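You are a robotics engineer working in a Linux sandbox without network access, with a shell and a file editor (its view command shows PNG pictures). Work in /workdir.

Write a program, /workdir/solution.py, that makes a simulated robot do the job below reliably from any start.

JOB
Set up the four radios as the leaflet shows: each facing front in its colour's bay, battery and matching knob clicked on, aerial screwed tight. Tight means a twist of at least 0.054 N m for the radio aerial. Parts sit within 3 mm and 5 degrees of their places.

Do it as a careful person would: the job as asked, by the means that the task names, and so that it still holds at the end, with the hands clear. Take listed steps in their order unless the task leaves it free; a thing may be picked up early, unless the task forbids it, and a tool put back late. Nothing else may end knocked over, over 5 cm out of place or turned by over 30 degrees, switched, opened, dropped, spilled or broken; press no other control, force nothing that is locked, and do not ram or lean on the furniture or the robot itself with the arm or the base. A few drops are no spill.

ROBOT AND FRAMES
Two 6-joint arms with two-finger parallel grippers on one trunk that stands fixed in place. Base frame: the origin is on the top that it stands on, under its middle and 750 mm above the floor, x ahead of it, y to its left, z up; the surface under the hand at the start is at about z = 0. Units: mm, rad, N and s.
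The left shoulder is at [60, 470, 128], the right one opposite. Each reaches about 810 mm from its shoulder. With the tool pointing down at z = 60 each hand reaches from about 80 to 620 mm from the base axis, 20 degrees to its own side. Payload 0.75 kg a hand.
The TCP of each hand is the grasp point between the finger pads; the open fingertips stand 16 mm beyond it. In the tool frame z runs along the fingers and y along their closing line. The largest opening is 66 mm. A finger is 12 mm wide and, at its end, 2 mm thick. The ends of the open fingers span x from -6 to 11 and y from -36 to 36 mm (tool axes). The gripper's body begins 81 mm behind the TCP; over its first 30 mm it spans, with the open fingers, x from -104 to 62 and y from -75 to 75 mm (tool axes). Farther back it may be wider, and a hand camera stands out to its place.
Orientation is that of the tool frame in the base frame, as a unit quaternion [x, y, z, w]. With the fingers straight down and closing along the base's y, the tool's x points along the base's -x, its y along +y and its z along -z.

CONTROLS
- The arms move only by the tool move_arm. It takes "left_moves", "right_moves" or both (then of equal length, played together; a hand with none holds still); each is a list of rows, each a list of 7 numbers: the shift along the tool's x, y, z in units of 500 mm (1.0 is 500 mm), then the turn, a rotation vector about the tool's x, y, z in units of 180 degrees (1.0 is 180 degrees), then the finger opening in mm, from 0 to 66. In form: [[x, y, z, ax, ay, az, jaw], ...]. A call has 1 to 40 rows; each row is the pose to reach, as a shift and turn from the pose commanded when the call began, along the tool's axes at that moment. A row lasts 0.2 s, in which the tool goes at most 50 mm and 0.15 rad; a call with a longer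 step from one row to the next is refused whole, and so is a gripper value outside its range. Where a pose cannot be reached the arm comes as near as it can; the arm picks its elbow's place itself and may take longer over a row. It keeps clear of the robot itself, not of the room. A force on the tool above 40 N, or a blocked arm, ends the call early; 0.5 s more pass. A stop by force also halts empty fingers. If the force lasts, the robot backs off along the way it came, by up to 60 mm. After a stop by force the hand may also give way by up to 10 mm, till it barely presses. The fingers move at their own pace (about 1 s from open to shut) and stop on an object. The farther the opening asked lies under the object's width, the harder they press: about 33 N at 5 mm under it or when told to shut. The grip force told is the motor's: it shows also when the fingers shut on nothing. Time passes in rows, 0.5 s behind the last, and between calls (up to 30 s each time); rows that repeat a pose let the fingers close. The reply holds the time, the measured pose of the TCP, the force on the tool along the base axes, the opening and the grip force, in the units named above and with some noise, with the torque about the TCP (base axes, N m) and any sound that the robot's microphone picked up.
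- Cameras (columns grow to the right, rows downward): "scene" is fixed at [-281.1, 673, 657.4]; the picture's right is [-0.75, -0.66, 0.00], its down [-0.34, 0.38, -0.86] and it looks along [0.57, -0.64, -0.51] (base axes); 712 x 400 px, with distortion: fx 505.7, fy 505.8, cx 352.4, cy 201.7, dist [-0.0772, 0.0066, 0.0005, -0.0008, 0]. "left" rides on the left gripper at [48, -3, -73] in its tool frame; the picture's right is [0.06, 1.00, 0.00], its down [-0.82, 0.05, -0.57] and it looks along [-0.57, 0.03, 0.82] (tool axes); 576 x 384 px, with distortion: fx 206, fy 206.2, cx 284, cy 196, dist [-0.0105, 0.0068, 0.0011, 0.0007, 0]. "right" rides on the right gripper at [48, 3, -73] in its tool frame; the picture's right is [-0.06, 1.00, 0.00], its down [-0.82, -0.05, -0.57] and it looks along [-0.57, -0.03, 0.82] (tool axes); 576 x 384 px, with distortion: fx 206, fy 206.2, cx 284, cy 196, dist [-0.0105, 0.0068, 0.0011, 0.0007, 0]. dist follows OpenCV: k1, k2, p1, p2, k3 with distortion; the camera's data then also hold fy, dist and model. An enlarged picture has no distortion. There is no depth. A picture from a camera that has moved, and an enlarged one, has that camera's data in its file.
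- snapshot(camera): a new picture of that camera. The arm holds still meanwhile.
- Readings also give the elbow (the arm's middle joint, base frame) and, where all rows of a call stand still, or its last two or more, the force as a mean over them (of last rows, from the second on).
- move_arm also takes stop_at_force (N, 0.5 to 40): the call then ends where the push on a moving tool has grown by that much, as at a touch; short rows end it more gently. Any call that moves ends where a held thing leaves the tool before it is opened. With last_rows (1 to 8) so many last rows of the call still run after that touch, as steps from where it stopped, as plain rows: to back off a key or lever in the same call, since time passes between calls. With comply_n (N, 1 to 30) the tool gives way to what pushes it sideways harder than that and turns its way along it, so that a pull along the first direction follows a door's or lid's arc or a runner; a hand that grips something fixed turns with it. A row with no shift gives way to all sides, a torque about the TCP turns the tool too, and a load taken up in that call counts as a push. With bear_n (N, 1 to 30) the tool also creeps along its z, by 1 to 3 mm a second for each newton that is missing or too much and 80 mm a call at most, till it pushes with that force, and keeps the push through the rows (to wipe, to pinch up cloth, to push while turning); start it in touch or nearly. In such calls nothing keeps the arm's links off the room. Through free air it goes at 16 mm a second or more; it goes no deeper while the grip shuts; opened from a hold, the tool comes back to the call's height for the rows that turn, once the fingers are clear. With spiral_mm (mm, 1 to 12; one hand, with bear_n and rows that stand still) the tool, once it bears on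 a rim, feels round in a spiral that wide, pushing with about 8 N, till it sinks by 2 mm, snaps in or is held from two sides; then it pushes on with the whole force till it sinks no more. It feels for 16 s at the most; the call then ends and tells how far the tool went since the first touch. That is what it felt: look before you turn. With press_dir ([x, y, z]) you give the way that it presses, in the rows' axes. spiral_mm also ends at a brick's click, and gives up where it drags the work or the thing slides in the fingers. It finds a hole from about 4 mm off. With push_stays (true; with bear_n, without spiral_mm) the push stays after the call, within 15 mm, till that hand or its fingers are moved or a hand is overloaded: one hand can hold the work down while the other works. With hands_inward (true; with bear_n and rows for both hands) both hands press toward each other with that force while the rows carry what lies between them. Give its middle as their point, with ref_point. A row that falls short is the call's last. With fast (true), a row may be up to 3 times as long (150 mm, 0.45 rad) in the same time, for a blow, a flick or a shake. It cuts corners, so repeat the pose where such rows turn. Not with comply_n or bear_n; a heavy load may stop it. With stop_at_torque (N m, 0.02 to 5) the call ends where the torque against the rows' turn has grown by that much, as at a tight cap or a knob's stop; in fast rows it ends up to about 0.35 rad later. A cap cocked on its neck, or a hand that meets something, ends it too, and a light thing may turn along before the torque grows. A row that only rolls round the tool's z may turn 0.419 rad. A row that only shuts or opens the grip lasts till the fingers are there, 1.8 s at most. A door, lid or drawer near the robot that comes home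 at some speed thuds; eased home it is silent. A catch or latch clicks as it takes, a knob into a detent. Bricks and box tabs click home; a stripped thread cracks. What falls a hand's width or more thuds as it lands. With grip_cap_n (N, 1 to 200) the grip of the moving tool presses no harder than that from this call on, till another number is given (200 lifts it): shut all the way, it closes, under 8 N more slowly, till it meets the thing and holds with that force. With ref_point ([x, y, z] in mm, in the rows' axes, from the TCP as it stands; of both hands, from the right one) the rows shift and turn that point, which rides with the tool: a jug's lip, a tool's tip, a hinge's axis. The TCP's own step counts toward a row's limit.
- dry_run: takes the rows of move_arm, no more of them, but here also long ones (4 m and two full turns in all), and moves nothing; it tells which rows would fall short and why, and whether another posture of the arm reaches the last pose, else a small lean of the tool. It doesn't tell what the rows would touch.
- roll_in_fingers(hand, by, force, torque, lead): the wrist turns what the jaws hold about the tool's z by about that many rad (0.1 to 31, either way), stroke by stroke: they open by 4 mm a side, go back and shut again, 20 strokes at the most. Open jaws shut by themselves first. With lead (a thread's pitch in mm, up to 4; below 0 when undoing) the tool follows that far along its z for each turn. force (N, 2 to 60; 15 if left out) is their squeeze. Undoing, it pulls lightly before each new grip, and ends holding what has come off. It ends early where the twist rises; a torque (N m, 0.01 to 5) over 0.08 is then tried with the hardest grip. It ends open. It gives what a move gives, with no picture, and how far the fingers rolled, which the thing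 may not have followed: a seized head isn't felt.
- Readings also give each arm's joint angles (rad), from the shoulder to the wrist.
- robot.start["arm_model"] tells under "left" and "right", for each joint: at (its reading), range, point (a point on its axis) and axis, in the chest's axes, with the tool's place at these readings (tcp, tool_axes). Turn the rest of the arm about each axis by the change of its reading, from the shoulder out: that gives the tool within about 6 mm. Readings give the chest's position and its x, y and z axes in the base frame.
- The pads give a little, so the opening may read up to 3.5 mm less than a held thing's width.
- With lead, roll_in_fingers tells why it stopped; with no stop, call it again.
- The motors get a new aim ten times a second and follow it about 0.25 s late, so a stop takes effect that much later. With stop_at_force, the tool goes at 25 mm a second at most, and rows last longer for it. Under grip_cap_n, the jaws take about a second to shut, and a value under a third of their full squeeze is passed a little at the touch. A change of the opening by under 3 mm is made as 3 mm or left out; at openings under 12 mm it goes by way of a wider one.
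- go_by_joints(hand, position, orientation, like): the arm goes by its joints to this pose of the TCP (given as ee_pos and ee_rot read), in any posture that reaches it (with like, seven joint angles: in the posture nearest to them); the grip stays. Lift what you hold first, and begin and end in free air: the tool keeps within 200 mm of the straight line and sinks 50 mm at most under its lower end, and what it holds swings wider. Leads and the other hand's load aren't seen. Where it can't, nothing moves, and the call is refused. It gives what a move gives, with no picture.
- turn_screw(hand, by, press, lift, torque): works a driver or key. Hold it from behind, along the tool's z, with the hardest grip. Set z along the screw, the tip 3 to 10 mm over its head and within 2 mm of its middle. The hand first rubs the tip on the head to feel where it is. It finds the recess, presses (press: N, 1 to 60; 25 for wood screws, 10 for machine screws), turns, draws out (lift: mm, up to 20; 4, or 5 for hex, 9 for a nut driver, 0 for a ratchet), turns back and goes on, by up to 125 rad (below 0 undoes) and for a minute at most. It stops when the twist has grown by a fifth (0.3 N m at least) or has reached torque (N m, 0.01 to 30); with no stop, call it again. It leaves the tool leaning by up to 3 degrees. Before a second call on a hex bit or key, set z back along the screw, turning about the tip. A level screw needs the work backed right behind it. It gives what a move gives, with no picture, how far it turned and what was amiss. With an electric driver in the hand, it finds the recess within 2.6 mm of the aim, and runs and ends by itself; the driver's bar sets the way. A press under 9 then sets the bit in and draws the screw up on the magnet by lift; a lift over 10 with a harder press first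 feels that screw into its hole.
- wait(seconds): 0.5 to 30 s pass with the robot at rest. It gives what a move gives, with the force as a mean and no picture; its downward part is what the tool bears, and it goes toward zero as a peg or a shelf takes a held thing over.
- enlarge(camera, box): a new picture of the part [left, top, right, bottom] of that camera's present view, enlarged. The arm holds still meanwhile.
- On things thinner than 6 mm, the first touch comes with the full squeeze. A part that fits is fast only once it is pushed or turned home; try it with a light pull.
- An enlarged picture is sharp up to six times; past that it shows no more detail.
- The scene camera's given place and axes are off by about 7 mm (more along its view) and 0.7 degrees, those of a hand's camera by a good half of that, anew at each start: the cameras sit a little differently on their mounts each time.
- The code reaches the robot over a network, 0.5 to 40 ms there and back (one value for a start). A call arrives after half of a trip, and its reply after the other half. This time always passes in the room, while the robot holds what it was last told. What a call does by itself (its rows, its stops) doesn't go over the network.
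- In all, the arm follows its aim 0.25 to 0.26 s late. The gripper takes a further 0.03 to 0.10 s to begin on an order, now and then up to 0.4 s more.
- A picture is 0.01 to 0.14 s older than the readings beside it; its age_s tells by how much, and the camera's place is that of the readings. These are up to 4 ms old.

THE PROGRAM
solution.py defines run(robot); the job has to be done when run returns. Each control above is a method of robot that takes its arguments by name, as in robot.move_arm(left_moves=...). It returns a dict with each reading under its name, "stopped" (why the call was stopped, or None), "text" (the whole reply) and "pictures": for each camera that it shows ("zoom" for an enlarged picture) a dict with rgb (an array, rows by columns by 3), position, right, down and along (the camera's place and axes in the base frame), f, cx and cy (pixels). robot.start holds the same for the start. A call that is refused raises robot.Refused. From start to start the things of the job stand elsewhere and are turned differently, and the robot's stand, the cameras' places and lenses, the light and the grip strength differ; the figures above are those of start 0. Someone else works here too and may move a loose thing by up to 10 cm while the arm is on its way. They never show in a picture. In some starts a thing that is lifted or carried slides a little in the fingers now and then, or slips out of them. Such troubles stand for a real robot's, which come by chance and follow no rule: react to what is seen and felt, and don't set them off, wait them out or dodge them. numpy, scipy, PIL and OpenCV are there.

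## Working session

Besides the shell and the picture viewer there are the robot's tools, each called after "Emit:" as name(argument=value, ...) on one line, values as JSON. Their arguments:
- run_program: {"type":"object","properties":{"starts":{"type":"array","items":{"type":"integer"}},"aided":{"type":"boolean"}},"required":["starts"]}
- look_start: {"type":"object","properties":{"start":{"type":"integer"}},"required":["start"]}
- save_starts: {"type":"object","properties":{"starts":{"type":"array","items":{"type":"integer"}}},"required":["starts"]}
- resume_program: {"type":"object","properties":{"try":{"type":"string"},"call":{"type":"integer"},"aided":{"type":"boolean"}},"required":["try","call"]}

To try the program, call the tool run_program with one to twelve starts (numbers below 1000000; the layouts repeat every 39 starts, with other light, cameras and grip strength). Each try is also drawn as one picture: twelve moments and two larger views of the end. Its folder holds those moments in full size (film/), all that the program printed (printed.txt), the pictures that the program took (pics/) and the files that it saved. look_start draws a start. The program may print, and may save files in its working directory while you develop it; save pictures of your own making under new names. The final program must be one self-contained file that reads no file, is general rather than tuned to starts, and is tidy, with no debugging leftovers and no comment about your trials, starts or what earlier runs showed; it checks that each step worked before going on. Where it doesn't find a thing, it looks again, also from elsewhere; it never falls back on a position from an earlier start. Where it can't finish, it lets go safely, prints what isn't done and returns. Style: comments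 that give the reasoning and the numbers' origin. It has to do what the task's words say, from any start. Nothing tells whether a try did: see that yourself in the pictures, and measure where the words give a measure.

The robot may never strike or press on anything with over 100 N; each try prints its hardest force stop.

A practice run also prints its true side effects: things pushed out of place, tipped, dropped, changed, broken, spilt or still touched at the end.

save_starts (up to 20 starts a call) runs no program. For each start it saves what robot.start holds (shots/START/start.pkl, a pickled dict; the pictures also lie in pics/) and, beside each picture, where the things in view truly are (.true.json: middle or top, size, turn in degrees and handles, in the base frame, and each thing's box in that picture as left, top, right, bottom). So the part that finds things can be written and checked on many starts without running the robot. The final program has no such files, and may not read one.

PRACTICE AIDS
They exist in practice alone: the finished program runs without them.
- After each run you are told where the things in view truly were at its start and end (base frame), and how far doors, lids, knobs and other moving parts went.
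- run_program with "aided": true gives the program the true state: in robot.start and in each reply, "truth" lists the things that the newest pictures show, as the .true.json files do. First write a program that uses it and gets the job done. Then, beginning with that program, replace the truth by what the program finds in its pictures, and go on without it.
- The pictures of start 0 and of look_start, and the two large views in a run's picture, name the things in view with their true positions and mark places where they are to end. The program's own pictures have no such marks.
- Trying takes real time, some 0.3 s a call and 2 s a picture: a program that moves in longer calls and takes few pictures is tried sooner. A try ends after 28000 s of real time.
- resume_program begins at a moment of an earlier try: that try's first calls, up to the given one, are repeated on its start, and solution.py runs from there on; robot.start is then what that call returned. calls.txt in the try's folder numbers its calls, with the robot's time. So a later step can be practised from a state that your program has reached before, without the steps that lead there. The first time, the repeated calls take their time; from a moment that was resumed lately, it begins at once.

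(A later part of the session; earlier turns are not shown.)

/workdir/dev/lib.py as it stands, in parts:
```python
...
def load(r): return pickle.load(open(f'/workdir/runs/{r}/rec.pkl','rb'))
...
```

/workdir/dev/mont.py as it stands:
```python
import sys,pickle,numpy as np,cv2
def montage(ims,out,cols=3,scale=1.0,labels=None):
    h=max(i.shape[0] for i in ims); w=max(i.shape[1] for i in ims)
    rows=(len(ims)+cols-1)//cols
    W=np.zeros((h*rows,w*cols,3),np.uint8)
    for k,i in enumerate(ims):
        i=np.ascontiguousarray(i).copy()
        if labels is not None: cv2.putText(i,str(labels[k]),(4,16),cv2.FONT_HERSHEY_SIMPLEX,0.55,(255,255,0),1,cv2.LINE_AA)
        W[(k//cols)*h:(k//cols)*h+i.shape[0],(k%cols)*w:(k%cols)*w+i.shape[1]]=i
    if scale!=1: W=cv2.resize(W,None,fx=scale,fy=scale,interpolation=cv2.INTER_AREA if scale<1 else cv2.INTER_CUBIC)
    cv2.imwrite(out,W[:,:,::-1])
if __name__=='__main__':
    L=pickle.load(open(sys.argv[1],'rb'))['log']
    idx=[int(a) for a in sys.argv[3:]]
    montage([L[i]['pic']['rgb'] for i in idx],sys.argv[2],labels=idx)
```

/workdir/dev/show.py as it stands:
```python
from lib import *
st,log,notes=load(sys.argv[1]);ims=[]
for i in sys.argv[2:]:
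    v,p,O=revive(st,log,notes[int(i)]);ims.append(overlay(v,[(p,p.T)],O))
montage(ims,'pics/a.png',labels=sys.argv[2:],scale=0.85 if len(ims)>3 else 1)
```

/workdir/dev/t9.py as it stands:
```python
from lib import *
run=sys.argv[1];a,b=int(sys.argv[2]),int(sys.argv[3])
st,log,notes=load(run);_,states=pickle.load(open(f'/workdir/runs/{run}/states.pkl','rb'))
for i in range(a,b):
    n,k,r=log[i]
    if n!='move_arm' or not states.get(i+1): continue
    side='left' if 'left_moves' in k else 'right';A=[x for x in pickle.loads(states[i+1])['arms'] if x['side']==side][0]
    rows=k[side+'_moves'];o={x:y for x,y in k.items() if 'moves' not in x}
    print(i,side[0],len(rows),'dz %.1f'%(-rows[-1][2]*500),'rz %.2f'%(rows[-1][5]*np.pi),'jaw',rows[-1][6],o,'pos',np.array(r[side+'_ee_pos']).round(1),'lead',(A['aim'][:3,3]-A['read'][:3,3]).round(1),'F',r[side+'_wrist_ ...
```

Emit:
run_program(starts=[5,7,8,9,10,11], aided=true)

```text
start 5: the program ran to its end; ended at 1114 s after 901 calls; force stops 0; side effects: none; picture: runs/026_start5/film.png
truly, at the start (base frame, mm): radio charger middle [270.0, 2.0, 17.0], turned -114.0 degrees; red crew radio middle [351.0, -381.0, 63.0], turned 56.0 degrees; yellow crew radio middle [354.0, 369.0, 63.0], turned 129.0 degrees; green crew radio middle [352.0, -251.0, 63.0], turned -128.0 degrees; blue crew radio middle [380.0, 271.0, 63.0], turned -36.0 degrees; radio battery middle [297.0, -372.0, 55.0], turned -90.0 degrees; red channel knob middle [235.0, 370.0, 18.0], turned -173.0 degrees; radio aerial middle [223.0, -344.0, 40.0], turned -90.0 degrees; radio battery middle [297.0, 372.0, 55.0], turned -90.0 degrees; yellow channel knob middle [223.0, 224.0, 18.0], turned -90.0 degrees; radio aerial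 middle [223.0, 400.0, 40.0], turned -90.0 degrees; radio battery middle [297.0, -252.0, 55.0], turned -90.0 degrees; green channel knob middle [223.0, -400.0, 18.0], turned -90.0 degrees; radio aerial middle [223.0, -224.0, 40.0], turned -90.0 degrees; radio battery middle [297.0, 252.0, 55.0], turned -90.0 degrees; blue channel knob middle [223.0, -280.0, 18.0], turned -90.0 degrees
truly, at the end (base frame, mm): radio charger middle [270.0, 2.0, 17.0], turned -114.0 degrees; red crew radio middle [330.0, 103.0, 66.0], turned -113.0 degrees; yellow crew radio middle [299.0, 32.0, 66.0], turned -113.0 degrees; green crew radio middle [267.0, -40.0, 66.0], turned -113.0 degrees; blue crew radio middle [235.0, -111.0, 66.0], turned -113.0 degrees; radio battery middle [245.0, -115.0, 64.0], turned -113.0 degrees; red channel knob middle [317.0, 94.0, 119.0], turned 58.0 degrees; radio aerial middle [232.0, -95.0, 141.0], turned -139.0 degrees; radio battery middle [341.0, 99.0, 64.0], turned -113.0 degrees; yellow channel knob middle [285.0, 23.0, 119.0], turned -54.0 degrees; radio aerial middle [295.0, 47.0, 141.0], turned -95.0 degrees; radio battery middle [277.0, -44.0, 64.0], turned -113.0 degrees; green channel knob middle [253.0, -48.0, 119.0], turned -115.0 degrees; radio aerial middle [263.0, -25.0, 141.0], turned -125.0 degrees; radio battery middle [309.0, 27.0, 64.0], turned -113.0 degrees; blue channel knob middle [221.0, -119.0, 119.0], turned -176.0 degrees

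start 7: the program ran to its end; ended at 1212 s after 832 calls; force stops 0; side effects: none; picture: runs/026_start7/film.png
truly, at the start (base frame, mm): radio charger middle [258.0, 0.0, 17.0], turned 97.0 degrees; red crew radio middle [367.0, -372.0, 63.0], turned -90.0 degrees; yellow crew radio middle [367.0, 372.0, 63.0], turned -90.0 degrees; green crew radio middle [367.0, -252.0, 63.0], turned -90.0 degrees; blue crew radio middle [367.0, 252.0, 63.0], turned -90.0 degrees; radio battery middle [297.0, -372.0, 55.0], turned -90.0 degrees; red channel knob middle [223.0, 344.0, 18.0], turned -90.0 degrees; radio aerial middle [223.0, -344.0, 40.0], turned -90.0 degrees; radio battery middle [297.0, 372.0, 55.0], turned -90.0 degrees; yellow channel knob middle [223.0, 224.0, 18.0], turned -90.0 degrees; radio aerial middle [223.0, 400.0, 40.0], turned -90.0 degrees; radio battery middle [297.0, -252.0, 55.0], turned -90.0 degrees; green channel knob middle [223.0, -400.0, 18.0], turned -90.0 degrees; radio aerial middle [223.0, -224.0, 40.0], turned -90.0 degrees; radio battery middle [297.0, 252.0, 55.0], turned -90.0 degrees; blue channel knob middle [223.0, -280.0, 18.0], turned -90.0 degrees
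truly, at the end (base frame, mm): radio charger middle [258.0, 0.0, 17.0], turned 97.0 degrees; red crew radio middle [259.0, -118.0, 66.0], turned 98.0 degrees; yellow crew radio middle [249.0, -41.0, 66.0], turned 98.0 degrees; green crew radio middle [239.0, 37.0, 66.0], turned 98.0 degrees; blue crew radio middle [229.0, 114.0, 66.0], turned 98.0 degrees; radio battery middle [238.0, -42.0, 64.0], turned 98.0 degrees; red channel knob middle [266.0, -104.0, 119.0], turned -53.0 degrees; radio aerial middle [260.0, -52.0, 141.0], turned 55.0 degrees; radio battery middle [228.0, 35.0, 64.0], turned 98.0 degrees; yellow channel knob middle [256.0, -26.0, 119.0], turned 29.0 degrees; radio aerial middle [250.0, 26.0, 141.0], turned 133.0 degrees; radio battery middle [248.0, -120.0, 64.0], turned 98.0 degrees; green channel knob middle [246.0, 52.0, 119.0], turned 54.0 degrees; radio aerial middle [270.0, -129.0, 141.0], turned 101.0 degrees; radio battery middle [218.0, 112.0, 64.0], turned 98.0 degrees; blue channel knob middle [236.0, 129.0, 119.0], turned -132.0 degrees

start 8: the program ran to its end; ended at 1015 s after 708 calls; force stops 0; side effects: crew radios aerial1 is still touched; picture: runs/026_start8/film.png
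truly, at the start (base frame, mm): radio charger middle [231.0, -46.0, 17.0], turned 167.0 degrees; red crew radio middle [383.0, -373.0, 63.0], turned -90.0 degrees; yellow crew radio middle [367.0, 372.0, 63.0], turned -90.0 degrees; green crew radio middle [382.0, -253.0, 63.0], turned -90.0 degrees; blue crew radio middle [367.0, 252.0, 63.0], turned -90.0 degrees; radio battery middle [312.0, -373.0, 55.0], turned -90.0 degrees; red channel knob middle [223.0, 344.0, 18.0], turned -90.0 degrees; radio aerial middle [239.0, -345.0, 40.0], turned -90.0 degrees; radio battery middle [297.0, 372.0, 55.0], turned -90.0 degrees; yellow channel knob middle [207.0, 208.0, 18.0], turned -40.0 degrees; radio aerial middle [223.0, 400.0, 40.0], turned -90.0 degrees; radio battery middle [312.0, -253.0, 55.0], turned -90.0 degrees; green channel knob middle [239.0, -401.0, 18.0], turned -90.0 degrees; radio aerial middle [238.0, -225.0, 40.0], turned -90.0 degrees; radio battery middle [297.0, 252.0, 55.0], turned -90.0 degrees; blue channel knob middle [238.0, -281.0, 18.0], turned -90.0 degrees
truly, at the end (base frame, mm): radio charger middle [231.0, -46.0, 17.0], turned 167.0 degrees; red crew radio middle [342.0, -87.0, 66.0], turned 168.0 degrees; yellow crew radio middle [266.0, -68.0, 66.0], turned 167.0 degrees; green crew radio middle [190.0, -51.0, 66.0], turned 167.0 degrees; blue crew radio middle [114.0, -34.0, 66.0], turned 167.0 degrees; radio battery middle [263.0, -80.0, 64.0], turned 167.0 degrees; red channel knob middle [331.0, -75.0, 119.0], turned 107.0 degrees; radio aerial middle [280.0, -62.0, 141.0], turned 167.0 degrees; radio battery middle [112.0, -45.0, 64.0], turned 167.0 degrees; yellow channel knob middle [255.0, -56.0, 119.0], turned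 -82.0 degrees; radio aerial middle [223.0, 400.0, 40.0], turned -90.0 degrees; radio battery middle [339.0, -98.0, 64.0], turned 168.0 degrees; green channel knob middle [179.0, -39.0, 119.0], turned 102.0 degrees; radio aerial middle [356.0, -81.0, 141.0], turned 111.0 degrees; radio battery middle [188.0, -62.0, 64.0], turned 167.0 degrees; blue channel knob middle [103.0, -22.0, 119.0], turned 103.0 degrees
<run_path>.Trouble: the aerial of the yellow radio cannot be gripped again

start 9: the program ran to its end; ended at 1168 s after 867 calls; force stops 0; side effects: none; picture: runs/026_start9/film.png
truly, at the start (base frame, mm): radio charger middle [255.0, -67.0, 17.0], turned -90.0 degrees; red crew radio middle [367.0, -422.0, 63.0], turned -90.0 degrees; yellow crew radio middle [367.0, 322.0, 63.0], turned -90.0 degrees; green crew radio middle [367.0, -302.0, 63.0], turned -90.0 degrees; blue crew radio middle [361.0, 194.0, 63.0], turned -4.0 degrees; radio battery middle [297.0, -422.0, 55.0], turned -90.0 degrees; red channel knob middle [223.0, 294.0, 18.0], turned -90.0 degrees; radio aerial middle [223.0, -394.0, 40.0], turned -90.0 degrees; radio battery middle [297.0, 322.0, 55.0], turned -90.0 degrees; yellow channel knob middle [228.0, 159.0, 18.0], turned -2.0 degrees; radio aerial middle [223.0, 350.0, 40.0], turned -90.0 degrees; radio battery middle [297.0, -302.0, 55.0], turned -90.0 degrees; green channel knob middle [223.0, -450.0, 18.0], turned -90.0 degrees; radio aerial middle [223.0, -274.0, 40.0], turned -90.0 degrees; radio battery middle [297.0, 202.0, 55.0], turned -90.0 degrees; blue channel knob middle [223.0, -330.0, 18.0], turned -90.0 degrees
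truly, at the end (base frame, mm): radio charger middle [256.0, -66.0, 17.0], turned -90.0 degrees; red crew radio middle [270.0, 51.0, 66.0], turned -90.0 degrees; yellow crew radio middle [270.0, -27.0, 66.0], turned -89.0 degrees; green crew radio middle [270.0, -105.0, 66.0], turned -89.0 degrees; blue crew radio middle [270.0, -183.0, 66.0], turned -89.0 degrees; radio battery middle [282.0, -183.0, 64.0], turned -88.0 degrees; red channel knob middle [261.0, 38.0, 119.0], turned -44.0 degrees; radio aerial middle [261.0, -171.0, 141.0], turned -114.0 degrees; radio battery middle [282.0, 51.0, 64.0], turned -89.0 degrees; yellow channel knob middle [261.0, -41.0, 119.0], turned 2.0 degrees; radio aerial middle [261.0, 64.0, 141.0], turned -60.0 degrees; radio battery middle [281.0, -105.0, 64.0], turned -89.0 degrees; green channel knob middle [261.0, -119.0, 119.0], turned -89.0 degrees; radio aerial middle [261.0, -93.0, 141.0], turned 18.0 degrees; radio battery middle [281.0, -27.0, 64.0], turned -89.0 degrees; blue channel knob middle [261.0, -197.0, 119.0], turned -149.0 degrees

start 10: the program ran to its end; ended at 894 s after 658 calls; force stops 0; side effects: none; picture: runs/026_start10/film.png
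truly, at the start (base frame, mm): radio charger middle [240.0, 63.0, 17.0], turned 155.0 degrees; red crew radio middle [373.0, -309.0, 63.0], turned -88.0 degrees; yellow crew radio middle [351.0, 415.0, 63.0], turned -90.0 degrees; green crew radio middle [368.0, -189.0, 63.0], turned -88.0 degrees; blue crew radio middle [336.0, 304.0, 63.0], turned -69.0 degrees; radio battery middle [303.0, -312.0, 55.0], turned -88.0 degrees; red channel knob middle [207.0, 386.0, 18.0], turned -90.0 degrees; radio aerial middle [228.0, -287.0, 40.0], turned -88.0 degrees; radio battery middle [280.0, 414.0, 55.0], turned -90.0 degrees; yellow channel knob middle [208.0, 266.0, 18.0], turned -90.0 degrees; radio aerial middle [206.0, 442.0, 40.0], turned -90.0 degrees; radio battery middle [298.0, -192.0, 55.0], turned -88.0 degrees; green channel knob middle [230.0, -343.0, 18.0], turned -88.0 degrees; radio aerial middle [223.0, -167.0, 40.0], turned -88.0 degrees; radio battery middle [281.0, 294.0, 55.0], turned -90.0 degrees; blue channel knob middle [242.0, -204.0, 18.0], turned 177.0 degrees
truly, at the end (base frame, mm): radio charger middle [240.0, 63.0, 17.0], turned 155.0 degrees; red crew radio middle [341.0, 1.0, 66.0], turned 155.0 degrees; yellow crew radio middle [270.0, 34.0, 66.0], turned 155.0 degrees; green crew radio middle [199.0, 66.0, 66.0], turned 155.0 degrees; blue crew radio middle [128.0, 99.0, 66.0], turned 155.0 degrees; radio battery middle [265.0, 23.0, 64.0], turned 155.0 degrees; red channel knob middle [333.0, 15.0, 119.0], turned -160.0 degrees; radio aerial middle [228.0, -287.0, 40.0], turned -88.0 degrees; radio battery middle [194.0, 56.0, 64.0], turned 155.0 degrees; yellow channel knob middle [262.0, 48.0, 119.0], turned -144.0 degrees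; radio aerial middle [206.0, 442.0, 40.0], turned -90.0 degrees; radio battery middle [336.0, -9.0, 64.0], turned 155.0 degrees; green channel knob middle [190.0, 80.0, 119.0], turned 93.0 degrees; radio aerial middle [80.0, -30.0, 7.0], turned -52.0 degrees; radio battery middle [123.0, 88.0, 64.0], turned 156.0 degrees; blue channel knob middle [120.0, 113.0, 119.0], turned 60.0 degrees
<run_path>.Trouble: the aerial was not found again

start 11: the program ran to its end; ended at 1286 s after 909 calls; force stops 0; side effects: none; picture: runs/026_start11/film.png
truly, at the start (base frame, mm): radio charger middle [242.0, -51.0, 17.0], turned 90.0 degrees; red crew radio middle [352.0, -417.0, 63.0], turned -91.0 degrees; yellow crew radio middle [367.0, 322.0, 63.0], turned -90.0 degrees; green crew radio middle [359.0, -320.0, 63.0], turned 172.0 degrees; blue crew radio middle [367.0, 202.0, 63.0], turned -90.0 degrees; radio battery middle [281.0, -415.0, 55.0], turned -91.0 degrees; red channel knob middle [223.0, 294.0, 18.0], turned -90.0 degrees; radio aerial middle [208.0, -385.0, 40.0], turned -91.0 degrees; radio battery middle [297.0, 322.0, 55.0], turned -90.0 degrees; yellow channel knob middle [223.0, 174.0, 18.0], turned -90.0 degrees; radio battery middle [284.0, -295.0, 55.0], turned -91.0 degrees; green channel knob middle [217.0, -423.0, 18.0], turned 164.0 degrees; radio aerial middle [211.0, -265.0, 40.0], turned -91.0 degrees; radio battery middle [297.0, 202.0, 55.0], turned -90.0 degrees; blue channel knob middle [210.0, -321.0, 18.0], turned -91.0 degrees; radio aerial middle [223.0, 230.0, 40.0], turned -90.0 degrees
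truly, at the end (base frame, mm): radio charger middle [242.0, -51.0, 17.0], turned 90.0 degrees; red crew radio middle [227.0, -168.0, 66.0], turned 90.0 degrees; yellow crew radio middle [227.0, -90.0, 66.0], turned 90.0 degrees; green crew radio middle [228.0, -11.0, 66.0], turned 90.0 degrees; blue crew radio middle [228.0, 67.0, 66.0], turned 90.0 degrees; radio battery middle [216.0, -90.0, 64.0], turned 90.0 degrees; red channel knob middle [236.0, -154.0, 119.0], turned -62.0 degrees; radio aerial middle [236.0, -102.0, 141.0], turned 66.0 degrees; radio battery middle [216.0, -11.0, 64.0], turned 90.0 degrees; yellow channel knob middle [236.0, -76.0, 119.0], turned -178.0 degrees; radio aerial middle [237.0, -24.0, 141.0], turned 120.0 degrees; radio battery middle [215.0, -168.0, 64.0], turned 90.0 degrees; green channel knob middle [237.0, 2.0, 119.0], turned -70.0 degrees; radio aerial middle [236.0, -180.0, 141.0], turned 94.0 degrees; radio battery middle [217.0, 67.0, 64.0], turned 89.0 degrees; blue channel knob middle [237.0, 80.0, 119.0], turned 178.0 degrees
```

```bash
cd /workdir; python dev/events.py 026; grep -h ' push ' runs/026*/log.txt | sed 's/.*steps/steps/' | cut -c1-60 | paste - - ; tail -32 runs/026_start8/log.txt | head -16 | cut -c1-150
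```

```text
== 026_start10 done 13 spirals 8 pushes 8 calls 658
   271 SLID radio battery 9 at [258.  16. 179.] tilt 1
   384 SLID radio battery -5 at [125.  89.  84.] tilt 1
   617 MOVED radio aerial [ 223. -167.   40.] -> [ 173. -166.   13.] yaw 135.0 tilt 106
   618 MOVED radio aerial [ 173. -166.   13.] -> [ 92. -45.   7.] yaw 128.0 tilt 90
   619 MOVED radio aerial [ 92. -45.   7.] -> [ 80. -30.   7.] yaw -52.0 tilt 90
   619 picked False right aerial w 65.7 None
   9999 <run_path>.Lost: the aerial is not where it was
   9999 <run_path>.Trouble: the aerial was not found again
== 026_start11 done 16 spirals 7 pushes 9 calls 909
   147 SLID yellow crew radio 5 at [393.  11. 183.] tilt 8
   148 SLID yellow crew radio -5 at [395.   0.  76.] tilt 0
   828 MOVED green channel knob [237.   2. 120.] -> [236.   7. 120.] yaw -70.0 tilt 3
   830 MOVED green channel knob [236.   7. 120.] -> [232.   7. 121.] yaw -70.0 tilt 4
   846 MOVED green channel knob [239.   1. 125.] -> [243.  -6. 122.] yaw -70.0 tilt 6
   846 MOVED green crew radio [229. -11.  66.] -> [230. -15.  69.] yaw 89.0 tilt 6
   889 MOVED blue channel knob [238.  79. 119.] -> [234.  82. 120.] yaw 178.0 tilt 3
   901 MOVED blue channel knob [240.  80. 119.] -> [244.  77. 120.] yaw 178.0 tilt 4
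   904 !! move_arm ['stopped in row 4 (left hand): the held thing left the tool; the commanded pose is now the measured one']
   904 MOVED blue channel knob [244.  77. 120.] -> [245.  73. 122.] yaw 178.0 tilt 6
== 026_start5 done 16 spirals 4 pushes 9 calls 901
   139 !! move_arm ['stopped in row 7 (right hand): the held thing left the tool; the commanded pose is now the measured one']
   139 SLID green crew radio 121 at [ 354. -253.   63.] tilt 0
   155 FOUND AGAIN green radio [ 363.8 -258.9    9. ]
   176 picked False right green radio w 65.7 None
   472 MOVED radio battery [341.  97.  78.] -> [340.  98.  64.] yaw -115.0 tilt 1
== 026_start7 done 16 spirals 8 pushes 8 calls 832
   756 MOVED green channel knob [247.  51. 120.] -> [243.  51. 120.] yaw 53.0 tilt 2
== 026_start8 done 14 spirals 8 pushes 8 calls 708
   153 SLID yellow crew radio -6 at [258. -62. 195.] tilt 10
   691 MOVED yellow channel knob [255. -57. 120.] -> [254. -62. 120.] yaw -82.0 tilt 3
   694 MOVED radio battery [263. -80.  67.] -> [264. -84.  66.] yaw 167.0 tilt 5
   694 MOVED yellow crew radio [265. -69.  66.] -> [267. -73.  68.] yaw 167.0 tilt 5
   9999 <run_path>.Trouble: the aerial of the yellow radio cannot be gripped again
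== 026_start9 done 16 spirals 10 pushes 8 calls 867
   324 MOVED blue crew radio [ 269. -184.   93.] -> [ 264. -184.   94.] yaw -89.0 tilt 3
   334 MOVED blue crew radio [ 269. -184.   85.] -> [ 262. -183.   86.] yaw -89.0 tilt 10
   341 MOVED blue crew radio [ 264. -184.   94.] -> [ 260. -181.   95.] yaw -88.0 tilt 9
   342 MOVED blue crew radio [ 270. -185.  103.] -> [ 274. -181.  102.] yaw -90.0 tilt 2
   350 MOVED blue crew radio [ 269. -184.   93.] -> [ 273. -181.   91.] yaw -90.0 tilt 4
   352 MOVED blue crew radio [ 273. -181.   91.] -> [ 274. -182.   87.] yaw -89.0 tilt 2
   573 MOVED yellow channel knob [228. 159.  18.] -> [245. 170.  18.] yaw -3.0 tilt 1
   575 MOVED yellow channel knob [245. 170.  18.] -> [262. 181.  18.] yaw -13.0 tilt 0
   583 FOUND AGAIN yellow knob [271.6 180.    9. ]
   656 MOVED green crew radio [ 269. -106.   66.] -> [ 270. -106.   73.] yaw -90.0 tilt 1
   657 MOVED green channel knob [ 260. -120.  119.] -> [ 264. -120.  121.] yaw -90.0 tilt 2
   666 MOVED green channel knob [ 260. -120.  129.] -> [ 264. -119.  128.] yaw -90.0 tilt 2
steps 10 Fmax 24 lat 7 F [-1.3 -1.4 -2.6] True	steps 7 Fmax 27 lat 5 F [-1.6 -3.9  1.3] True
steps 7 Fmax 22 lat 3 F [-0.1  3.3 10.5] True	steps 7 Fmax 22 lat 6 F [-0.7 -2.   7.9] True
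steps 5 Fmax 18 lat 7 F [2.4 5.  6.7] True	steps 2 Fmax 4 lat 2 F [ 0.3 -0.2 -0.2] True
steps 6 Fmax 12 lat 6 F [-2.1  2.   1.5] True	steps 5 Fmax 21 lat 5 F [-1.5  2.   1.8] True
steps 9 Fmax 19 lat 2 F [-0.1 -0.8 14.5] True	steps 8 Fmax 18 lat 2 F [ 0.  -2.1 11.3] True
steps 6 Fmax 20 lat 10 F [-2.6  9.3  4.5] True	steps 7 Fmax 20 lat 4 F [-0.6  1.8 10.6] True
steps 6 Fmax 23 lat 5 F [1.3 2.2 7.2] False	steps 6 Fmax 24 lat 3 F [-0.4 -1.8  2.8] True
steps 2 Fmax 13 lat 2 F [-1.3  0.   9.6] True	steps 2 Fmax 3 lat 3 F [0.2 0.3 1.4] True
steps 2 Fmax 4 lat 2 F [-0.1  0.3  4.4] True	steps 7 Fmax 20 lat 3 F [ 1.5  0.6 11.2] True
steps 8 Fmax 20 lat 3 F [-0.4 -1.  13.7] True	steps 6 Fmax 21 lat 5 F [-2.2  4.   8.1] False
steps 6 Fmax 27 lat 4 F [-1.   0.2  8.8] True	steps 8 Fmax 29 lat 8 F [-1.4  2.8 -2. ] True
steps 6 Fmax 17 lat 4 F [0.3 0.1 1.7] True	steps 5 Fmax 15 lat 2 F [ 0.  -0.8  5.6] True
steps 7 Fmax 22 lat 5 F [-2.   3.1 -3.7] True	steps 7 Fmax 21 lat 6 F [ 1.7 -4.7  0.5] True
steps 7 Fmax 23 lat 3 F [ 0.2 -0.8 12.9] True	steps 6 Fmax 22 lat 6 F [ 0.3  0.4 12.1] True
steps 7 Fmax 21 lat 3 F [ 0.1  2.2 11.8] True	steps 8 Fmax 20 lat 2 F [ 0.1 -1.4 15.3] True
steps 6 Fmax 21 lat 7 F [0.3 3.1 3. ] True	steps 2 Fmax 17 lat 5 F [-1.6  1.  14.9] True
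steps 5 Fmax 16 lat 6 F [-0.4  1.   1.5] True	steps 6 Fmax 17 lat 9 F [-2.   5.1  0.2] True
steps 9 Fmax 21 lat 4 F [ 0.2 -2.2 10.2] True	steps 8 Fmax 22 lat 4 F [-2.3 -3.4 15.2] True
steps 12 Fmax 21 lat 4 F [-0.6 -1.4  5.1] True	steps 6 Fmax 24 lat 5 F [-2.2  4.4 12. ] True
steps 2 Fmax 16 lat 1 F [-0.8  0.8 13.8] True	steps 2 Fmax 14 lat 2 F [ 0.   1.8 14.3] True
steps 2 Fmax 9 lat 2 F [-0.4 -1.4  2.3] True	steps 7 Fmax 16 lat 9 F [ 1.2 -4.6  7.1] True
steps 5 Fmax 21 lat 7 F [-1.7 -1.5 11.2] True	steps 8 Fmax 27 lat 6 F [-2.9 -2.8  8.4] True
steps 8 Fmax 24 lat 6 F [ 1.1 -1.5  6. ] True	steps 7 Fmax 22 lat 8 F [ 1.2 -4.8  6.1] True
steps 2 Fmax -2 lat 4 F [-1.  -0.6 -1.6] True	steps 2 Fmax 19 lat 5 F [-1.  -3.  18.2] True
steps 6 Fmax 18 lat 4 F [-0.3  2.3 -1.5] True	steps 2 Fmax -0 lat 7 F [ 1.7 -3.1 -0.1] True
[685]     glide [ 0.3 -0.2 -3.6] [-0.8 -0.3 -0.3] [1.8 4.6 0.5]
[686]   !! move_arm ['the right tool went since the first touch: [0.1, -0.4, -0.8]']
[686]      press 6 {'spiral_mm': 2} tip [276.  -59.8 113.6] F [-2.5 -1.   6.7] w 12.9 t 963.0
[687]     sight 144 aerial held sup 0.85 n 65 d [ 1.3  0.2 -0.2  0.1 -1.8  0. ]
[688]     sight 145 yellow radio  sup 0.85 n 106 d [-0.1  0.3  0.2 -0.  -0.3  0.2]
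[688]    rel [ 0.5 -0.5  2.2 -0.9  0.7]
[689]      roll 0.34 -> 0.31 F [-2.9 -2.   6.3] Tq 0.02 w 12.5 g 28.5
[694]      roll 5.71 -> 5.7 F [-0.2  1.8 -2.4] Tq 0.06 w 11.9 g 28.9
[698]      roll 5.72 -> 5.71 F [-0.6  1.9  0.1] Tq 0.02 w 11.9 g 29.2
[702]      roll 5.72 -> 5.71 F [-0.8  1.1 -0.2] Tq 0.03 w 12.2 g 29.1
[706]   !! move_arm ['stopped in row 12 (right hand): the torque grew by the amount asked; the commanded pose is now the measured one']
[706]      roll 5.72 -> 1.64 F [-1.8 -1.1 -0.3] Tq -0.08 w 12.2 g 29.8
[708] Traceback (most recent call last):
  File "solution.py", line 1571, in run
    try: JOB.run()
         ~~~~~~~^^
```

```bash
cd /workdir/dev; python t9.py 026_start8 682 708; python t9.py 026_start11 826 852;
```

```text
682 r 1 dz -4.6 rz 0.00 jaw 0.0 {} pos [280.1 -62.9 156. ] lead [ 1.  -1.4  9.7] F [2.2, 4.1, 0.7] 
683 r 1 dz -2.6 rz -0.00 jaw 0.0 {} pos [280.7 -63.4 154.7] lead [ 0.7 -1.2  8.4] F [1.7, 4.0, 1.0] 
684 r 1 dz -4.4 rz -0.00 jaw 0.0 {} pos [280.2 -63.4 153.4] lead [ 0.9 -1.2  5.3] F [1.8, 4.6, 0.5] 
685 r 3 dz -0.0 rz 0.00 jaw 0.0 {'bear_n': 6, 'spiral_mm': 2} pos [280.4 -63.4 150.8] lead [0. 0. 0.] F [-2.5, -1.0, 6.7] 
688 r 2 dz -0.0 rz 0.34 jaw 0.0 {'stop_at_torque': 0.08} pos [280.4 -63.2 150.8] lead [ 0.  -0.2  0. ] F [-2.9, -2.0, 6.3] 
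689 r 2 dz -0.0 rz 0.00 jaw 22.0 {} pos [280.3 -62.7 150.2] lead [ 0.1 -0.7  0.6] F [1.5, 2.6, 0.6] 
690 r 15 dz -0.0 rz 0.58 jaw 22.0 {} pos [284.5 -64.7 145.2] lead [-4.1  1.3  5.6] F [-0.3, 0.5, 0.7] 
691 r 1 dz 14.7 rz 0.00 jaw 22.0 {} pos [284.3 -64.9 148. ] lead [-3.6  2.  17.5] F [-1.0, -2.0, -2.1] 
692 r 2 dz -0.0 rz 0.00 jaw 0.0 {} pos [282.2 -63.4 148.7] lead [-1.5  0.5 16.8] F [-0.7, -0.9, -1.4] 
693 r 20 dz -0.0 rz -0.57 jaw 0.0 {'stop_at_torque': 0.08} pos [282.2 -63.8 149.1] lead [-1.5  0.9 16.4] F [-0.2, 1.8, -2.4] 
694 r 2 dz -0.0 rz 0.00 jaw 22.0 {} pos [282.4 -63.8 149.2] lead [-1.7  0.9 16.3] F [0.7, 2.4, 0.1] 
695 r 15 dz -0.0 rz 0.56 jaw 22.0 {} pos [283.8 -63.9 150.5] lead [-3.1  1.  15. ] F [-0.1, -0.3, -0.1] 
696 r 2 dz -0.0 rz 0.00 jaw 0.0 {} pos [283.2 -63.6 150.3] lead [-2.5  0.7 15.2] F [-1.2, 1.4, 0.2] 
697 r 20 dz -0.0 rz -0.56 jaw 0.0 {'stop_at_torque': 0.08} pos [281.9 -63.5 150.1] lead [-1.2  0.6 15.4] F [-0.6, 1.9, 0.1] 
698 r 2 dz -0.0 rz 0.00 jaw 22.0 {} pos [282.4 -63.7 150.4] lead [-1.7  0.8 15.1] F [-0.8, 0.0, -1.1] 
699 r 15 dz -0.0 rz 0.56 jaw 22.0 {} pos [284.1 -64.5 151.5] lead [-3.4  1.6 14. ] F [-0.8, -1.2, -1.3] 
700 r 2 dz -0.0 rz 0.00 jaw 0.0 {} pos [283.4 -64.1 151.7] lead [-2.7  1.2 13.8] F [-0.7, -1.4, 0.2] 
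701 r 39 dz -0.0 rz -0.56 jaw 0.0 {'stop_at_torque': 0.08} pos [282.3 -63.4 151.5] lead [-1.6  0.5 14. ] F [-0.8, 1.1, -0.2] 
702 r 2 dz -0.0 rz 0.00 jaw 22.0 {} pos [282.8 -63.6 151.6] lead [-2.1  0.7 13.9] F [-1.1, -0.2, -0.1] 
703 r 15 dz -0.0 rz 0.56 jaw 22.0 {} pos [283.8 -64.  151.9] lead [-3.1  1.1 13.6] F [-1.2, -0.6, 0.2] 
704 r 2 dz -0.0 rz 0.00 jaw 0.0 {} pos [283.6 -63.8 152. ] lead [-2.9  0.9 13.5] F [-0.6, -0.1, -0.3] 
705 r 39 dz -0.0 rz -0.56 jaw 0.0 {'stop_at_torque': 0.08} pos [283.2 -64.5 151.6] lead [0. 0. 0.] F [-1.8, -1.1, -0.3] stopped in row 12 (r
706 r 2 dz -0.0 rz 0.00 jaw 22.0 {} pos [283.3 -64.4 151.6] lead [-0.1 -0.1  0. ] F [-0.1, 1.3, 0.9] 
826 l 1 dz 6.2 rz 0.00 jaw 22.0 {} pos [226.6 -31.4 146.4] lead [ 5.2 -2.3  8.8] F [-1.4, 5.6, -2.0] 
827 l 15 dz -0.0 rz 0.56 jaw 22.0 {} pos [226.5 -33.2 147.4] lead [ 5.3 -0.5  7.8] F [1.0, -1.4, 0.8] 
828 l 2 dz -0.0 rz 0.00 jaw 0.0 {} pos [228.6 -32.7 147.3] lead [ 3.2 -1.   7.9] F [0.6, 0.7, 0.0] 
829 l 20 dz -0.0 rz -0.57 jaw 0.0 {'stop_at_torque': 0.08} pos [230.8 -33.5 147. ] lead [ 1.  -0.2  8.2] F [2.8, -3.4, 7.2] 
830 l 2 dz -0.0 rz 0.00 jaw 22.0 {} pos [227.7 -32.2 143.7] lead [ 4.1 -1.5 11.5] F [0.9, -1.0, 0.9] 
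831 l 1 dz 5.1 rz 0.00 jaw 22.0 {} pos [227.5 -31.1 144.7] lead [ 4.2 -2.4 15.6] F [-0.5, 3.7, -2.0] 
832 l 15 dz -0.0 rz 0.56 jaw 22.0 {} pos [226.1 -33.2 150.6] lead [ 5.6 -0.3  9.7] F [0.9, -3.4, 1.1] 
833 l 2 dz -0.0 rz 0.00 jaw 0.0 {} pos [227.4 -32.8 150.4] lead [ 4.3 -0.7  9.9] F [1.5, -2.1, 2.0] 
834 l 20 dz -0.0 rz -0.56 jaw 0.0 {'stop_at_torque': 0.08} pos [230.8 -31.6 150.2] lead [ 0.9 -1.9 10.1] F [1.2, 1.3, 0.0] 
835 l 2 dz -0.0 rz 0.00 jaw 22.0 {} pos [227.2 -32.6 150.2] lead [ 4.5 -0.9 10.1] F [0.7, -0.4, 0.7] 
836 l 15 dz -0.0 rz 0.56 jaw 22.0 {} pos [226.3 -32.3 148.7] lead [ 5.4 -1.2 11.6] F [0.1, 0.0, 0.1] 
837 l 2 dz -0.0 rz 0.00 jaw 0.0 {} pos [228.8 -31.2 148.6] lead [ 2.9 -2.3 11.7] F [0.1, 4.9, -0.7] 
838 l 39 dz -0.0 rz -0.57 jaw 0.0 {'stop_at_torque': 0.08} pos [227.8 -30.  148.5] lead [ 3.9 -3.5 11.8] F [-0.4, 7.0, 1.0] 
839 l 2 dz -0.0 rz 0.00 jaw 22.0 {} pos [226.1 -31.  148.9] lead [ 5.6 -2.5 11.4] F [-1.5, 1.8, -0.8] 
840 l 15 dz -0.0 rz 0.57 jaw 22.0 {} pos [226.3 -32.9 148.8] lead [ 5.4 -0.6 11.5] F [1.3, -0.7, 0.8] 
841 l 2 dz -0.0 rz 0.00 jaw 0.0 {} pos [227.5 -33.  148.9] lead [ 4.2 -0.5 11.4] F [2.7, -0.8, 1.5] 
842 l 39 dz -0.0 rz -0.57 jaw 0.0 {'stop_at_torque': 0.08} pos [227.1 -32.2 148.4] lead [0. 0. 0.] F [-0.6, 0.2, 0.2] stopped in row 15 (l
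843 l 2 dz -0.0 rz 0.00 jaw 22.0 {} pos [226.9 -32.2 148.4] lead [0.2 0.  0. ] F [-0.1, -0.4, 0.3] 
844 l 2 dz -0.0 rz 0.00 jaw 0.0 {} pos [227.4 -32.  148.4] lead [-0.3 -0.2  0. ] F [-0.5, 1.9, -0.3] 
845 l 26 dz -0.0 rz -2.53 jaw 0.0 {'stop_at_torque': 0.08} pos [229.4 -28.3 148.3] lead [0. 0. 0.] F [-2.7, 5.9, 2.6] stopped in row 7 (le
846 l 2 dz -0.0 rz 0.00 jaw 22.0 {} pos [229.8 -28.2 148.5] lead [-0.4 -0.1 -0.2] F [-1.1, 3.2, -1.3] 
847 l 2 dz -0.0 rz 0.00 jaw 0.0 {} pos [229.7 -28.3 148.5] lead [-0.3  0.  -0.2] F [-0.4, 0.3, 0.7] 
848 l 21 dz -0.0 rz 3.07 jaw 0.0 {'stop_at_torque': 0.08} pos [230.  -28.7 148.7] lead [0. 0. 0.] F [-0.7, 0.4, 1.4] stopped in row 3 (le
849 l 2 dz -0.0 rz 0.00 jaw 26.0 {} pos [229.7 -28.3 148.3] lead [ 0.3 -0.4  0.4] F [-0.5, -0.8, 0.2] 
850 l 9 dz 59.3 rz -0.01 jaw 26.0 {} pos [229.4 -25.8 213.6] lead [-0.1 -2.9 -5.6] F [-2.1, 5.5, -2.3] 
851 l 2 dz -0.0 rz 0.00 jaw 66.0 {} pos [228.7 -26.2 213.6] lead [ 0.6 -2.5 -5.6] F [-0.5, 2.1, -0.3] 
```

```bash
cd /workdir; awk -F'[][]' '$2>=603 && $2<=625' runs/026_start10/log.txt | cut -c1-160; echo; awk -F'[][]' '$2>=128 && $2<=192' runs/026_start5/log.txt | cut -c1-160
```

```text
[609]     glide [-0.5  0.1 -0.6] [ 0.  -0.3  0. ] [0.  1.8 1.7]
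[612]     sight 134 aerial held sup 0.50 n 16 d [ 0.1  0.2  0.  -0.   0.   0. ]
[613]     sight 135 aerial held sup 0.45 n 60 d [-1.6 -0.  -0.   1.   0.3 -0. ]
[614]     sight 136 aerial held sup 0.63 n 57 d [-0.2  0.2 -0.   0.5  0.1  0. ]
[615]     glide [-1.2  0.2 -1.6] [-1.8  1.1 -0.3] [-3.  -2.7 -0.1]
[616]      press 2 {} tip [ 228.1 -169.8    7.1] F [-0.9 -0.4  0. ] w 12.5 t 810.9
[619]   picked False right aerial w 65.7 None
[623]     sight 137 aerial  sup 0.48 n 75 d [ -9.1 -10.6   0.2   0.    0.    0. ]

[128]     sight 15 green radio  sup 0.97 n 215 d [-0.4 -0.1  0.9  0.1 -0.  -0.1]
[135]     glide [-0.5 -0.5 -0.3] [-0.  -0.2  0. ] [0.1 0.8 1.3]
[138]     sight 16 green radio held sup 0.95 n 203 d [-0.1  0.3 -0.  -0.2 -0.2  0.2]
[138]   picked True right green radio w 20.8 [ 2.4 -9.7 86.8]
[139]   !! move_arm ['stopped in row 7 (right hand): the held thing left the tool; the commanded pose is now the measured one']
[155]   FOUND AGAIN green radio [ 363.8 -258.9    9. ]
[158]     sight 17 green radio  sup 0.96 n 215 d [-0.4  0.1  0.8  0.1  0.   0.3]
[165]     glide [-0.8 -0.8 -0.1] [ 0.3  0.4 -0.5] [-0.3 -0.1  1.5]
[168]     sight 18 green radio held sup 0.45 n 204 d [ 1.  -0.1  0.6 -0.1 -0.5  2.3]
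[169]     sight 19 green radio held sup 0.89 n 206 d [ 0.  -0.1  0.2 -0.1 -0.  -0.1]
[172]     glide [-0.1 -0.1 -3.6] [ 0.6 -0.6 -0.4] [-3.1 -2.1  0.2]
[173]      press 2 {} tip [ 364.6 -258.1   10.3] F [-2.5 -0.3  3.2] w 20.8 t 251.6
[176]   picked False right green radio w 65.7 None
[179]     sight 20 green radio  sup 0.96 n 215 d [0.1 0.2 0.1 0.1 0.  0.1]
[186]     glide [-0.6 -0.2 -0.8] [-0.1 -0.1 -0.2] [1.  0.7 1.9]
[189]     sight 21 green radio held sup 0.91 n 204 d [-0.1  0.2 -0.2 -0.1 -0.2  0. ]
[189]   picked True right green radio w 20.8 [  2.7 -10.1  86.6]
```

```bash
cd /workdir/dev; cat > tr.py <<'E'
# truth of things matching a word near the hand, call by call
from lib import *
run,a,b,word=sys.argv[1],int(sys.argv[2]),int(sys.argv[3]),sys.argv[4]
st,log,notes=load(run);p=None
for i in range(a,b):
    n,k,r=log[i]
    if n=='move_arm':
        side='left' if 'left_moves' in k else 'right';p=np.array(r[side+'_ee_pos']);rows=k[side+'_moves']
        h=f"{len(rows)}r dz {-rows[-1][2]*500:.0f} jaw {rows[-1][6]:.0f} { {x:y for x,y in k.items() if 'moves' not in x} or ''} {p.round(0)} w {r[side+'_gripper_width']} F {r[side+'_wrist_force']}"
    else: h=n
    if p is None: continue
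    T=[t for t in r.get('truth') or [] if any(w in t['name'] for w in word.split(',')) and np.linalg.norm((t['centre']-p)[:2])<(float(sys.argv[5]) if len(sys.argv)>5 else 45)]
    print(i,h,[(t['name'].split()[-1][0],*map(int,t['centre']),int(t['yaw']),t.get('tilt')) for t in T])
E
python tr.py 026_start10 606 619 aerial 70; cd ..; python dev/show.py 026_start10 133 134 135 136
```

```text
606 1r dz -2 jaw 26  [ 223. -167.   52.] w 25.8 F [0.0, 0.8, 1.1] [('a', 223, -167, 40, -87, 0)]
607 1r dz -2 jaw 26  [ 223. -167.   50.] w 25.8 F [-0.2, 0.7, 1.7] [('a', 223, -167, 40, -87, 0)]
608 1r dz -3 jaw 26  [ 223. -166.   47.] w 25.8 F [0.0, 1.8, 1.7] [('a', 223, -167, 40, -87, 0)]
609 2r dz -0 jaw 0  [ 222. -166.   47.] w 12.5 F [-0.4, -0.4, 7.1] [('a', 223, -167, 40, -87, 0)]
610 5r dz 35 jaw 0  [ 224. -166.   67.] w 12.5 F [0.3, -0.1, -2.9] [('a', 224, -167, 60, -88, 0)]
611 enlarge [('a', 224, -166, 61, -88, 0)]
612 enlarge [('a', 225, -167, 62, -88, 1)]
613 enlarge [('a', 225, -167, 62, -88, 1)]
614 2r dz -13 jaw 0  [ 228. -160.   67.] w 12.5 F [-3.0, -2.7, -0.1] [('a', 229, -161, 60, -87, 7)]
615 4r dz -0 jaw 0 {'bear_n': 2} [ 228. -159.   65.] w 12.5 F [-0.9, -0.4, 0.0] [('a', 229, -160, 58, -87, 8)]
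616 2r dz -0 jaw 26  [ 228. -159.   64.] w 25.8 F [-0.9, -2.4, 0.4] [('a', 173, -166, 13, 135, 106)]
617 6r dz 50 jaw 26  [ 227. -158.  100.] w 25.8 F [0.2, 0.1, -2.1] []
618 2r dz -0 jaw 66  [ 228. -158.  102.] w 65.7 F [1.2, 2.2, -1.0] []
```

View /workdir/pics/a.png

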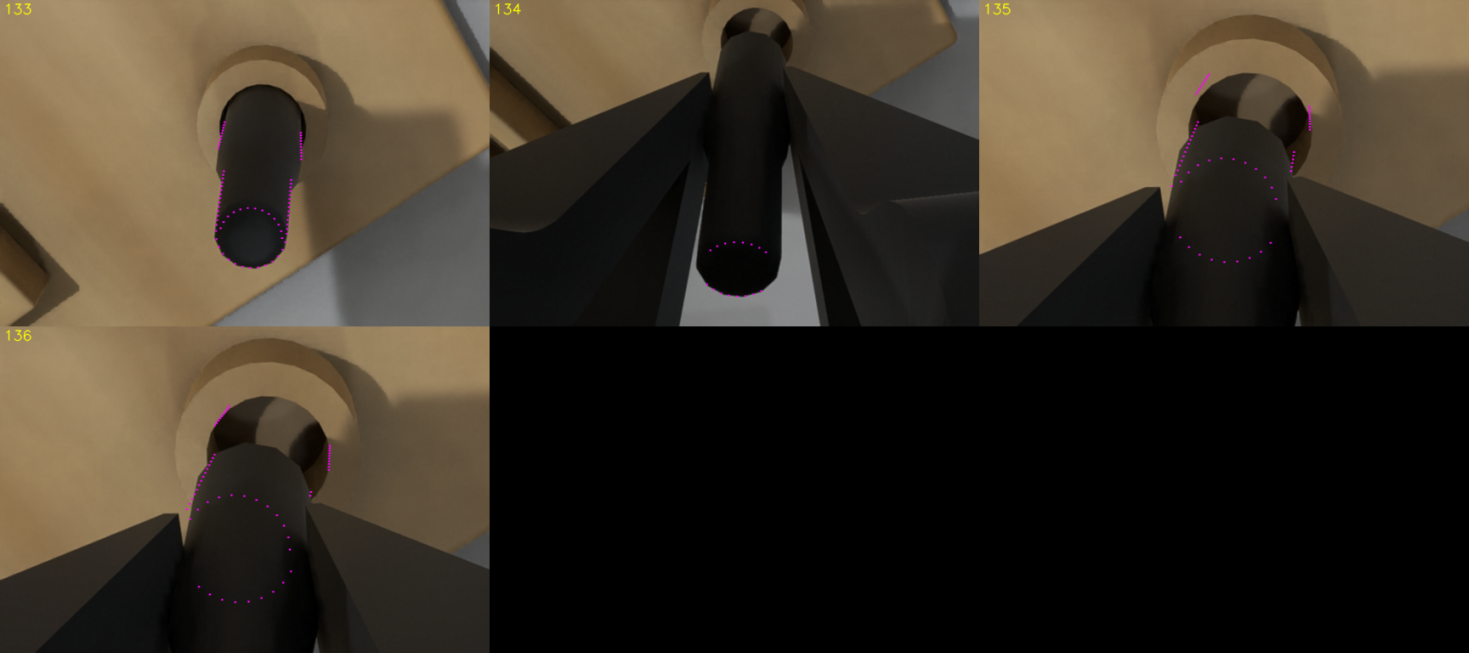

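```bash
cd /workdir/dev; python tr.py 026_start8 704 708 aerial,yellow 45;  echo; python tr.py 026_start11 898 909 aerial,blue 45; echo; python tr.py 026_start9 650 668 green 45
```

```text
704 2r dz -0 jaw 0  [284. -64. 152.] w 12.2 F [-0.6, -0.1, -0.3] [('r', 267, -72, 67, 167, 4), ('a', 282, -70, 143, -99, 4), ('k', 256, -63, 121, -82, 4)]
705 39r dz -0 jaw 0 {'stop_at_torque': 0.08} [283. -64. 152.] w 12.2 F [-1.8, -1.1, -0.3] [('r', 266, -70, 67, 168, 1), ('a', 282, -65, 143, 168, 1), ('k', 256, -59, 121, -81, 1)]
706 2r dz -0 jaw 22  [283. -64. 152.] w 22.1 F [-0.1, 1.3, 0.9] [('r', 266, -69, 66, 167, 0), ('a', 280, -63, 141, 167, 0), ('k', 255, -57, 119, -82, 0)]
707 2r dz -0 jaw 0  [286. -66. 152.] w 5.0 F [1.6, -0.5, 4.0] [('r', 266, -68, 66, 167, 0), ('a', 280, -62, 141, 167, 0), ('k', 255, -56, 119, -82, 0)]

898 15r dz -0 jaw 22  [231.  40. 151.] w 21.9 F [1.4, -0.7, -0.3] [('r', 229, 66, 66, 90, 0), ('k', 238, 79, 119, 178, 0)]
899 2r dz -0 jaw 0  [232.  40. 152.] w 12.2 F [2.0, -1.1, -0.3] [('r', 227, 66, 66, 90, 1), ('k', 236, 79, 119, 178, 1)]
900 39r dz -0 jaw 0 {'stop_at_torque': 0.08} [227.  40. 152.] w 1.6 F [-0.8, -2.0, 4.5] [('r', 231, 65, 67, 90, 4), ('k', 244, 77, 120, 178, 4)]
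901 2r dz -0 jaw 22  [227.  40. 152.] w 21.6 F [0.4, 1.5, -1.2] [('r', 228, 66, 66, 90, 0), ('k', 237, 79, 119, 178, 0)]
902 2r dz -0 jaw 0  [227.  40. 152.] w 9.7 F [0.2, -1.1, 5.5] [('r', 229, 65, 67, 90, 2), ('k', 239, 76, 120, 178, 2)]
903 28r dz -0 jaw 0 {'stop_at_torque': 0.08} [225.  41. 152.] w 0.0 F [-0.8, 0.4, 1.5] [('r', 232, 63, 69, 89, 6), ('k', 245, 73, 122, 178, 6)]
904 2r dz -0 jaw 26  [225.  41. 152.] w 26.0 F [-1.2, 0.7, 0.2] [('r', 230, 67, 66, 90, 2), ('k', 241, 80, 119, 178, 2)]
905 8r dz 57 jaw 26  [226.  42. 212.] w 26.0 F [-1.5, 4.5, -2.7] [('r', 228, 67, 66, 90, 0), ('k', 237, 80, 119, 178, 0)]
906 2r dz -0 jaw 66  [226.  41. 212.] w 66.0 F [-0.9, 2.4, -2.0] [('r', 228, 67, 66, 90, 0), ('k', 237, 80, 119, 178, 0)]
907 enlarge [('r', 228, 67, 66, 90, 0), ('k', 237, 80, 119, 178, 0)]
908 15r dz 91 jaw 66  [270. 432. 288.] w 66.0 F [1.3, 0.1, -1.5] []

650 1r dz -16 jaw 0  [266. -97. 151.] w 12.5 F [-1.0, -2.5, 11.5] [('r', 270, -106, 65, -90, 0), ('k', 261, -119, 119, -91, 0)]
651 3r dz -0 jaw 0 {'bear_n': 6, 'spiral_mm': 2} [266. -96. 148.] w 12.5 F [-1.7, -0.9, 3.0] [('r', 271, -105, 66, -90, 1), ('k', 263, -119, 119, -90, 1)]
652 12r dz -0 jaw 0 {'bear_n': 6} [266. -96. 148.] w 12.5 F [-1.7, 0.4, 8.0] [('r', 271, -105, 66, -90, 1), ('k', 262, -119, 119, -90, 1)]
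653 enlarge [('r', 271, -105, 66, -90, 1), ('k', 262, -119, 119, -90, 1)]
654 enlarge [('r', 271, -105, 66, -90, 1), ('k', 262, -119, 119, -90, 1)]
655 3r dz 21 jaw 0  [265. -97. 155.] w 12.5 F [-0.1, -0.3, -4.1] [('r', 270, -106, 73, -90, 1), ('k', 262, -120, 126, -90, 1)]
656 1r dz -14 jaw 0  [268. -97. 150.] w 12.5 F [-1.9, -1.9, -1.8] [('r', 271, -106, 67, -90, 2), ('k', 264, -120, 121, -90, 2)]
657 enlarge [('r', 271, -106, 67, -90, 2), ('k', 264, -120, 121, -90, 2)]
658 enlarge [('r', 271, -106, 67, -90, 2), ('k', 264, -120, 121, -90, 2)]
659 1r dz -1 jaw 0  [269. -97. 149.] w 12.5 F [-4.2, -4.5, -1.2] [('r', 272, -106, 66, -90, 2), ('k', 265, -120, 120, -90, 2)]
660 1r dz -11 jaw 0  [270. -95. 148.] w 12.5 F [-3.2, -2.0, 17.1] [('r', 272, -105, 67, -90, 3), ('k', 265, -118, 120, -91, 3)]
661 3r dz -0 jaw 0 {'bear_n': 6, 'spiral_mm': 2} [268. -95. 147.] w 12.5 F [-0.8, -1.9, 2.9] [('r', 271, -105, 66, -90, 2), ('k', 264, -118, 120, -90, 2)]
662 12r dz -0 jaw 0 {'bear_n': 6} [268. -95. 147.] w 12.5 F [-0.8, -2.3, 4.2] [('r', 271, -105, 66, -90, 2), ('k', 264, -118, 120, -90, 2)]
663 enlarge [('r', 271, -105, 66, -90, 2), ('k', 264, -118, 120, -90, 2)]
664 enlarge [('r', 271, -105, 66, -90, 2), ('k', 264, -118, 120, -90, 2)]
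665 3r dz 23 jaw 0  [268. -96. 155.] w 12.5 F [0.1, -1.0, -4.1] [('r', 271, -106, 74, -90, 2), ('k', 264, -119, 128, -90, 2)]
666 1r dz 0 jaw 0  [269. -95. 155.] w 12.5 F [-1.1, -1.4, -3.0] [('r', 272, -105, 74, -90, 2), ('k', 265, -118, 128, -90, 2)]
667 enlarge [('r', 272, -105, 74, -90, 2), ('k', 265, -118, 128, -90, 2)]
```

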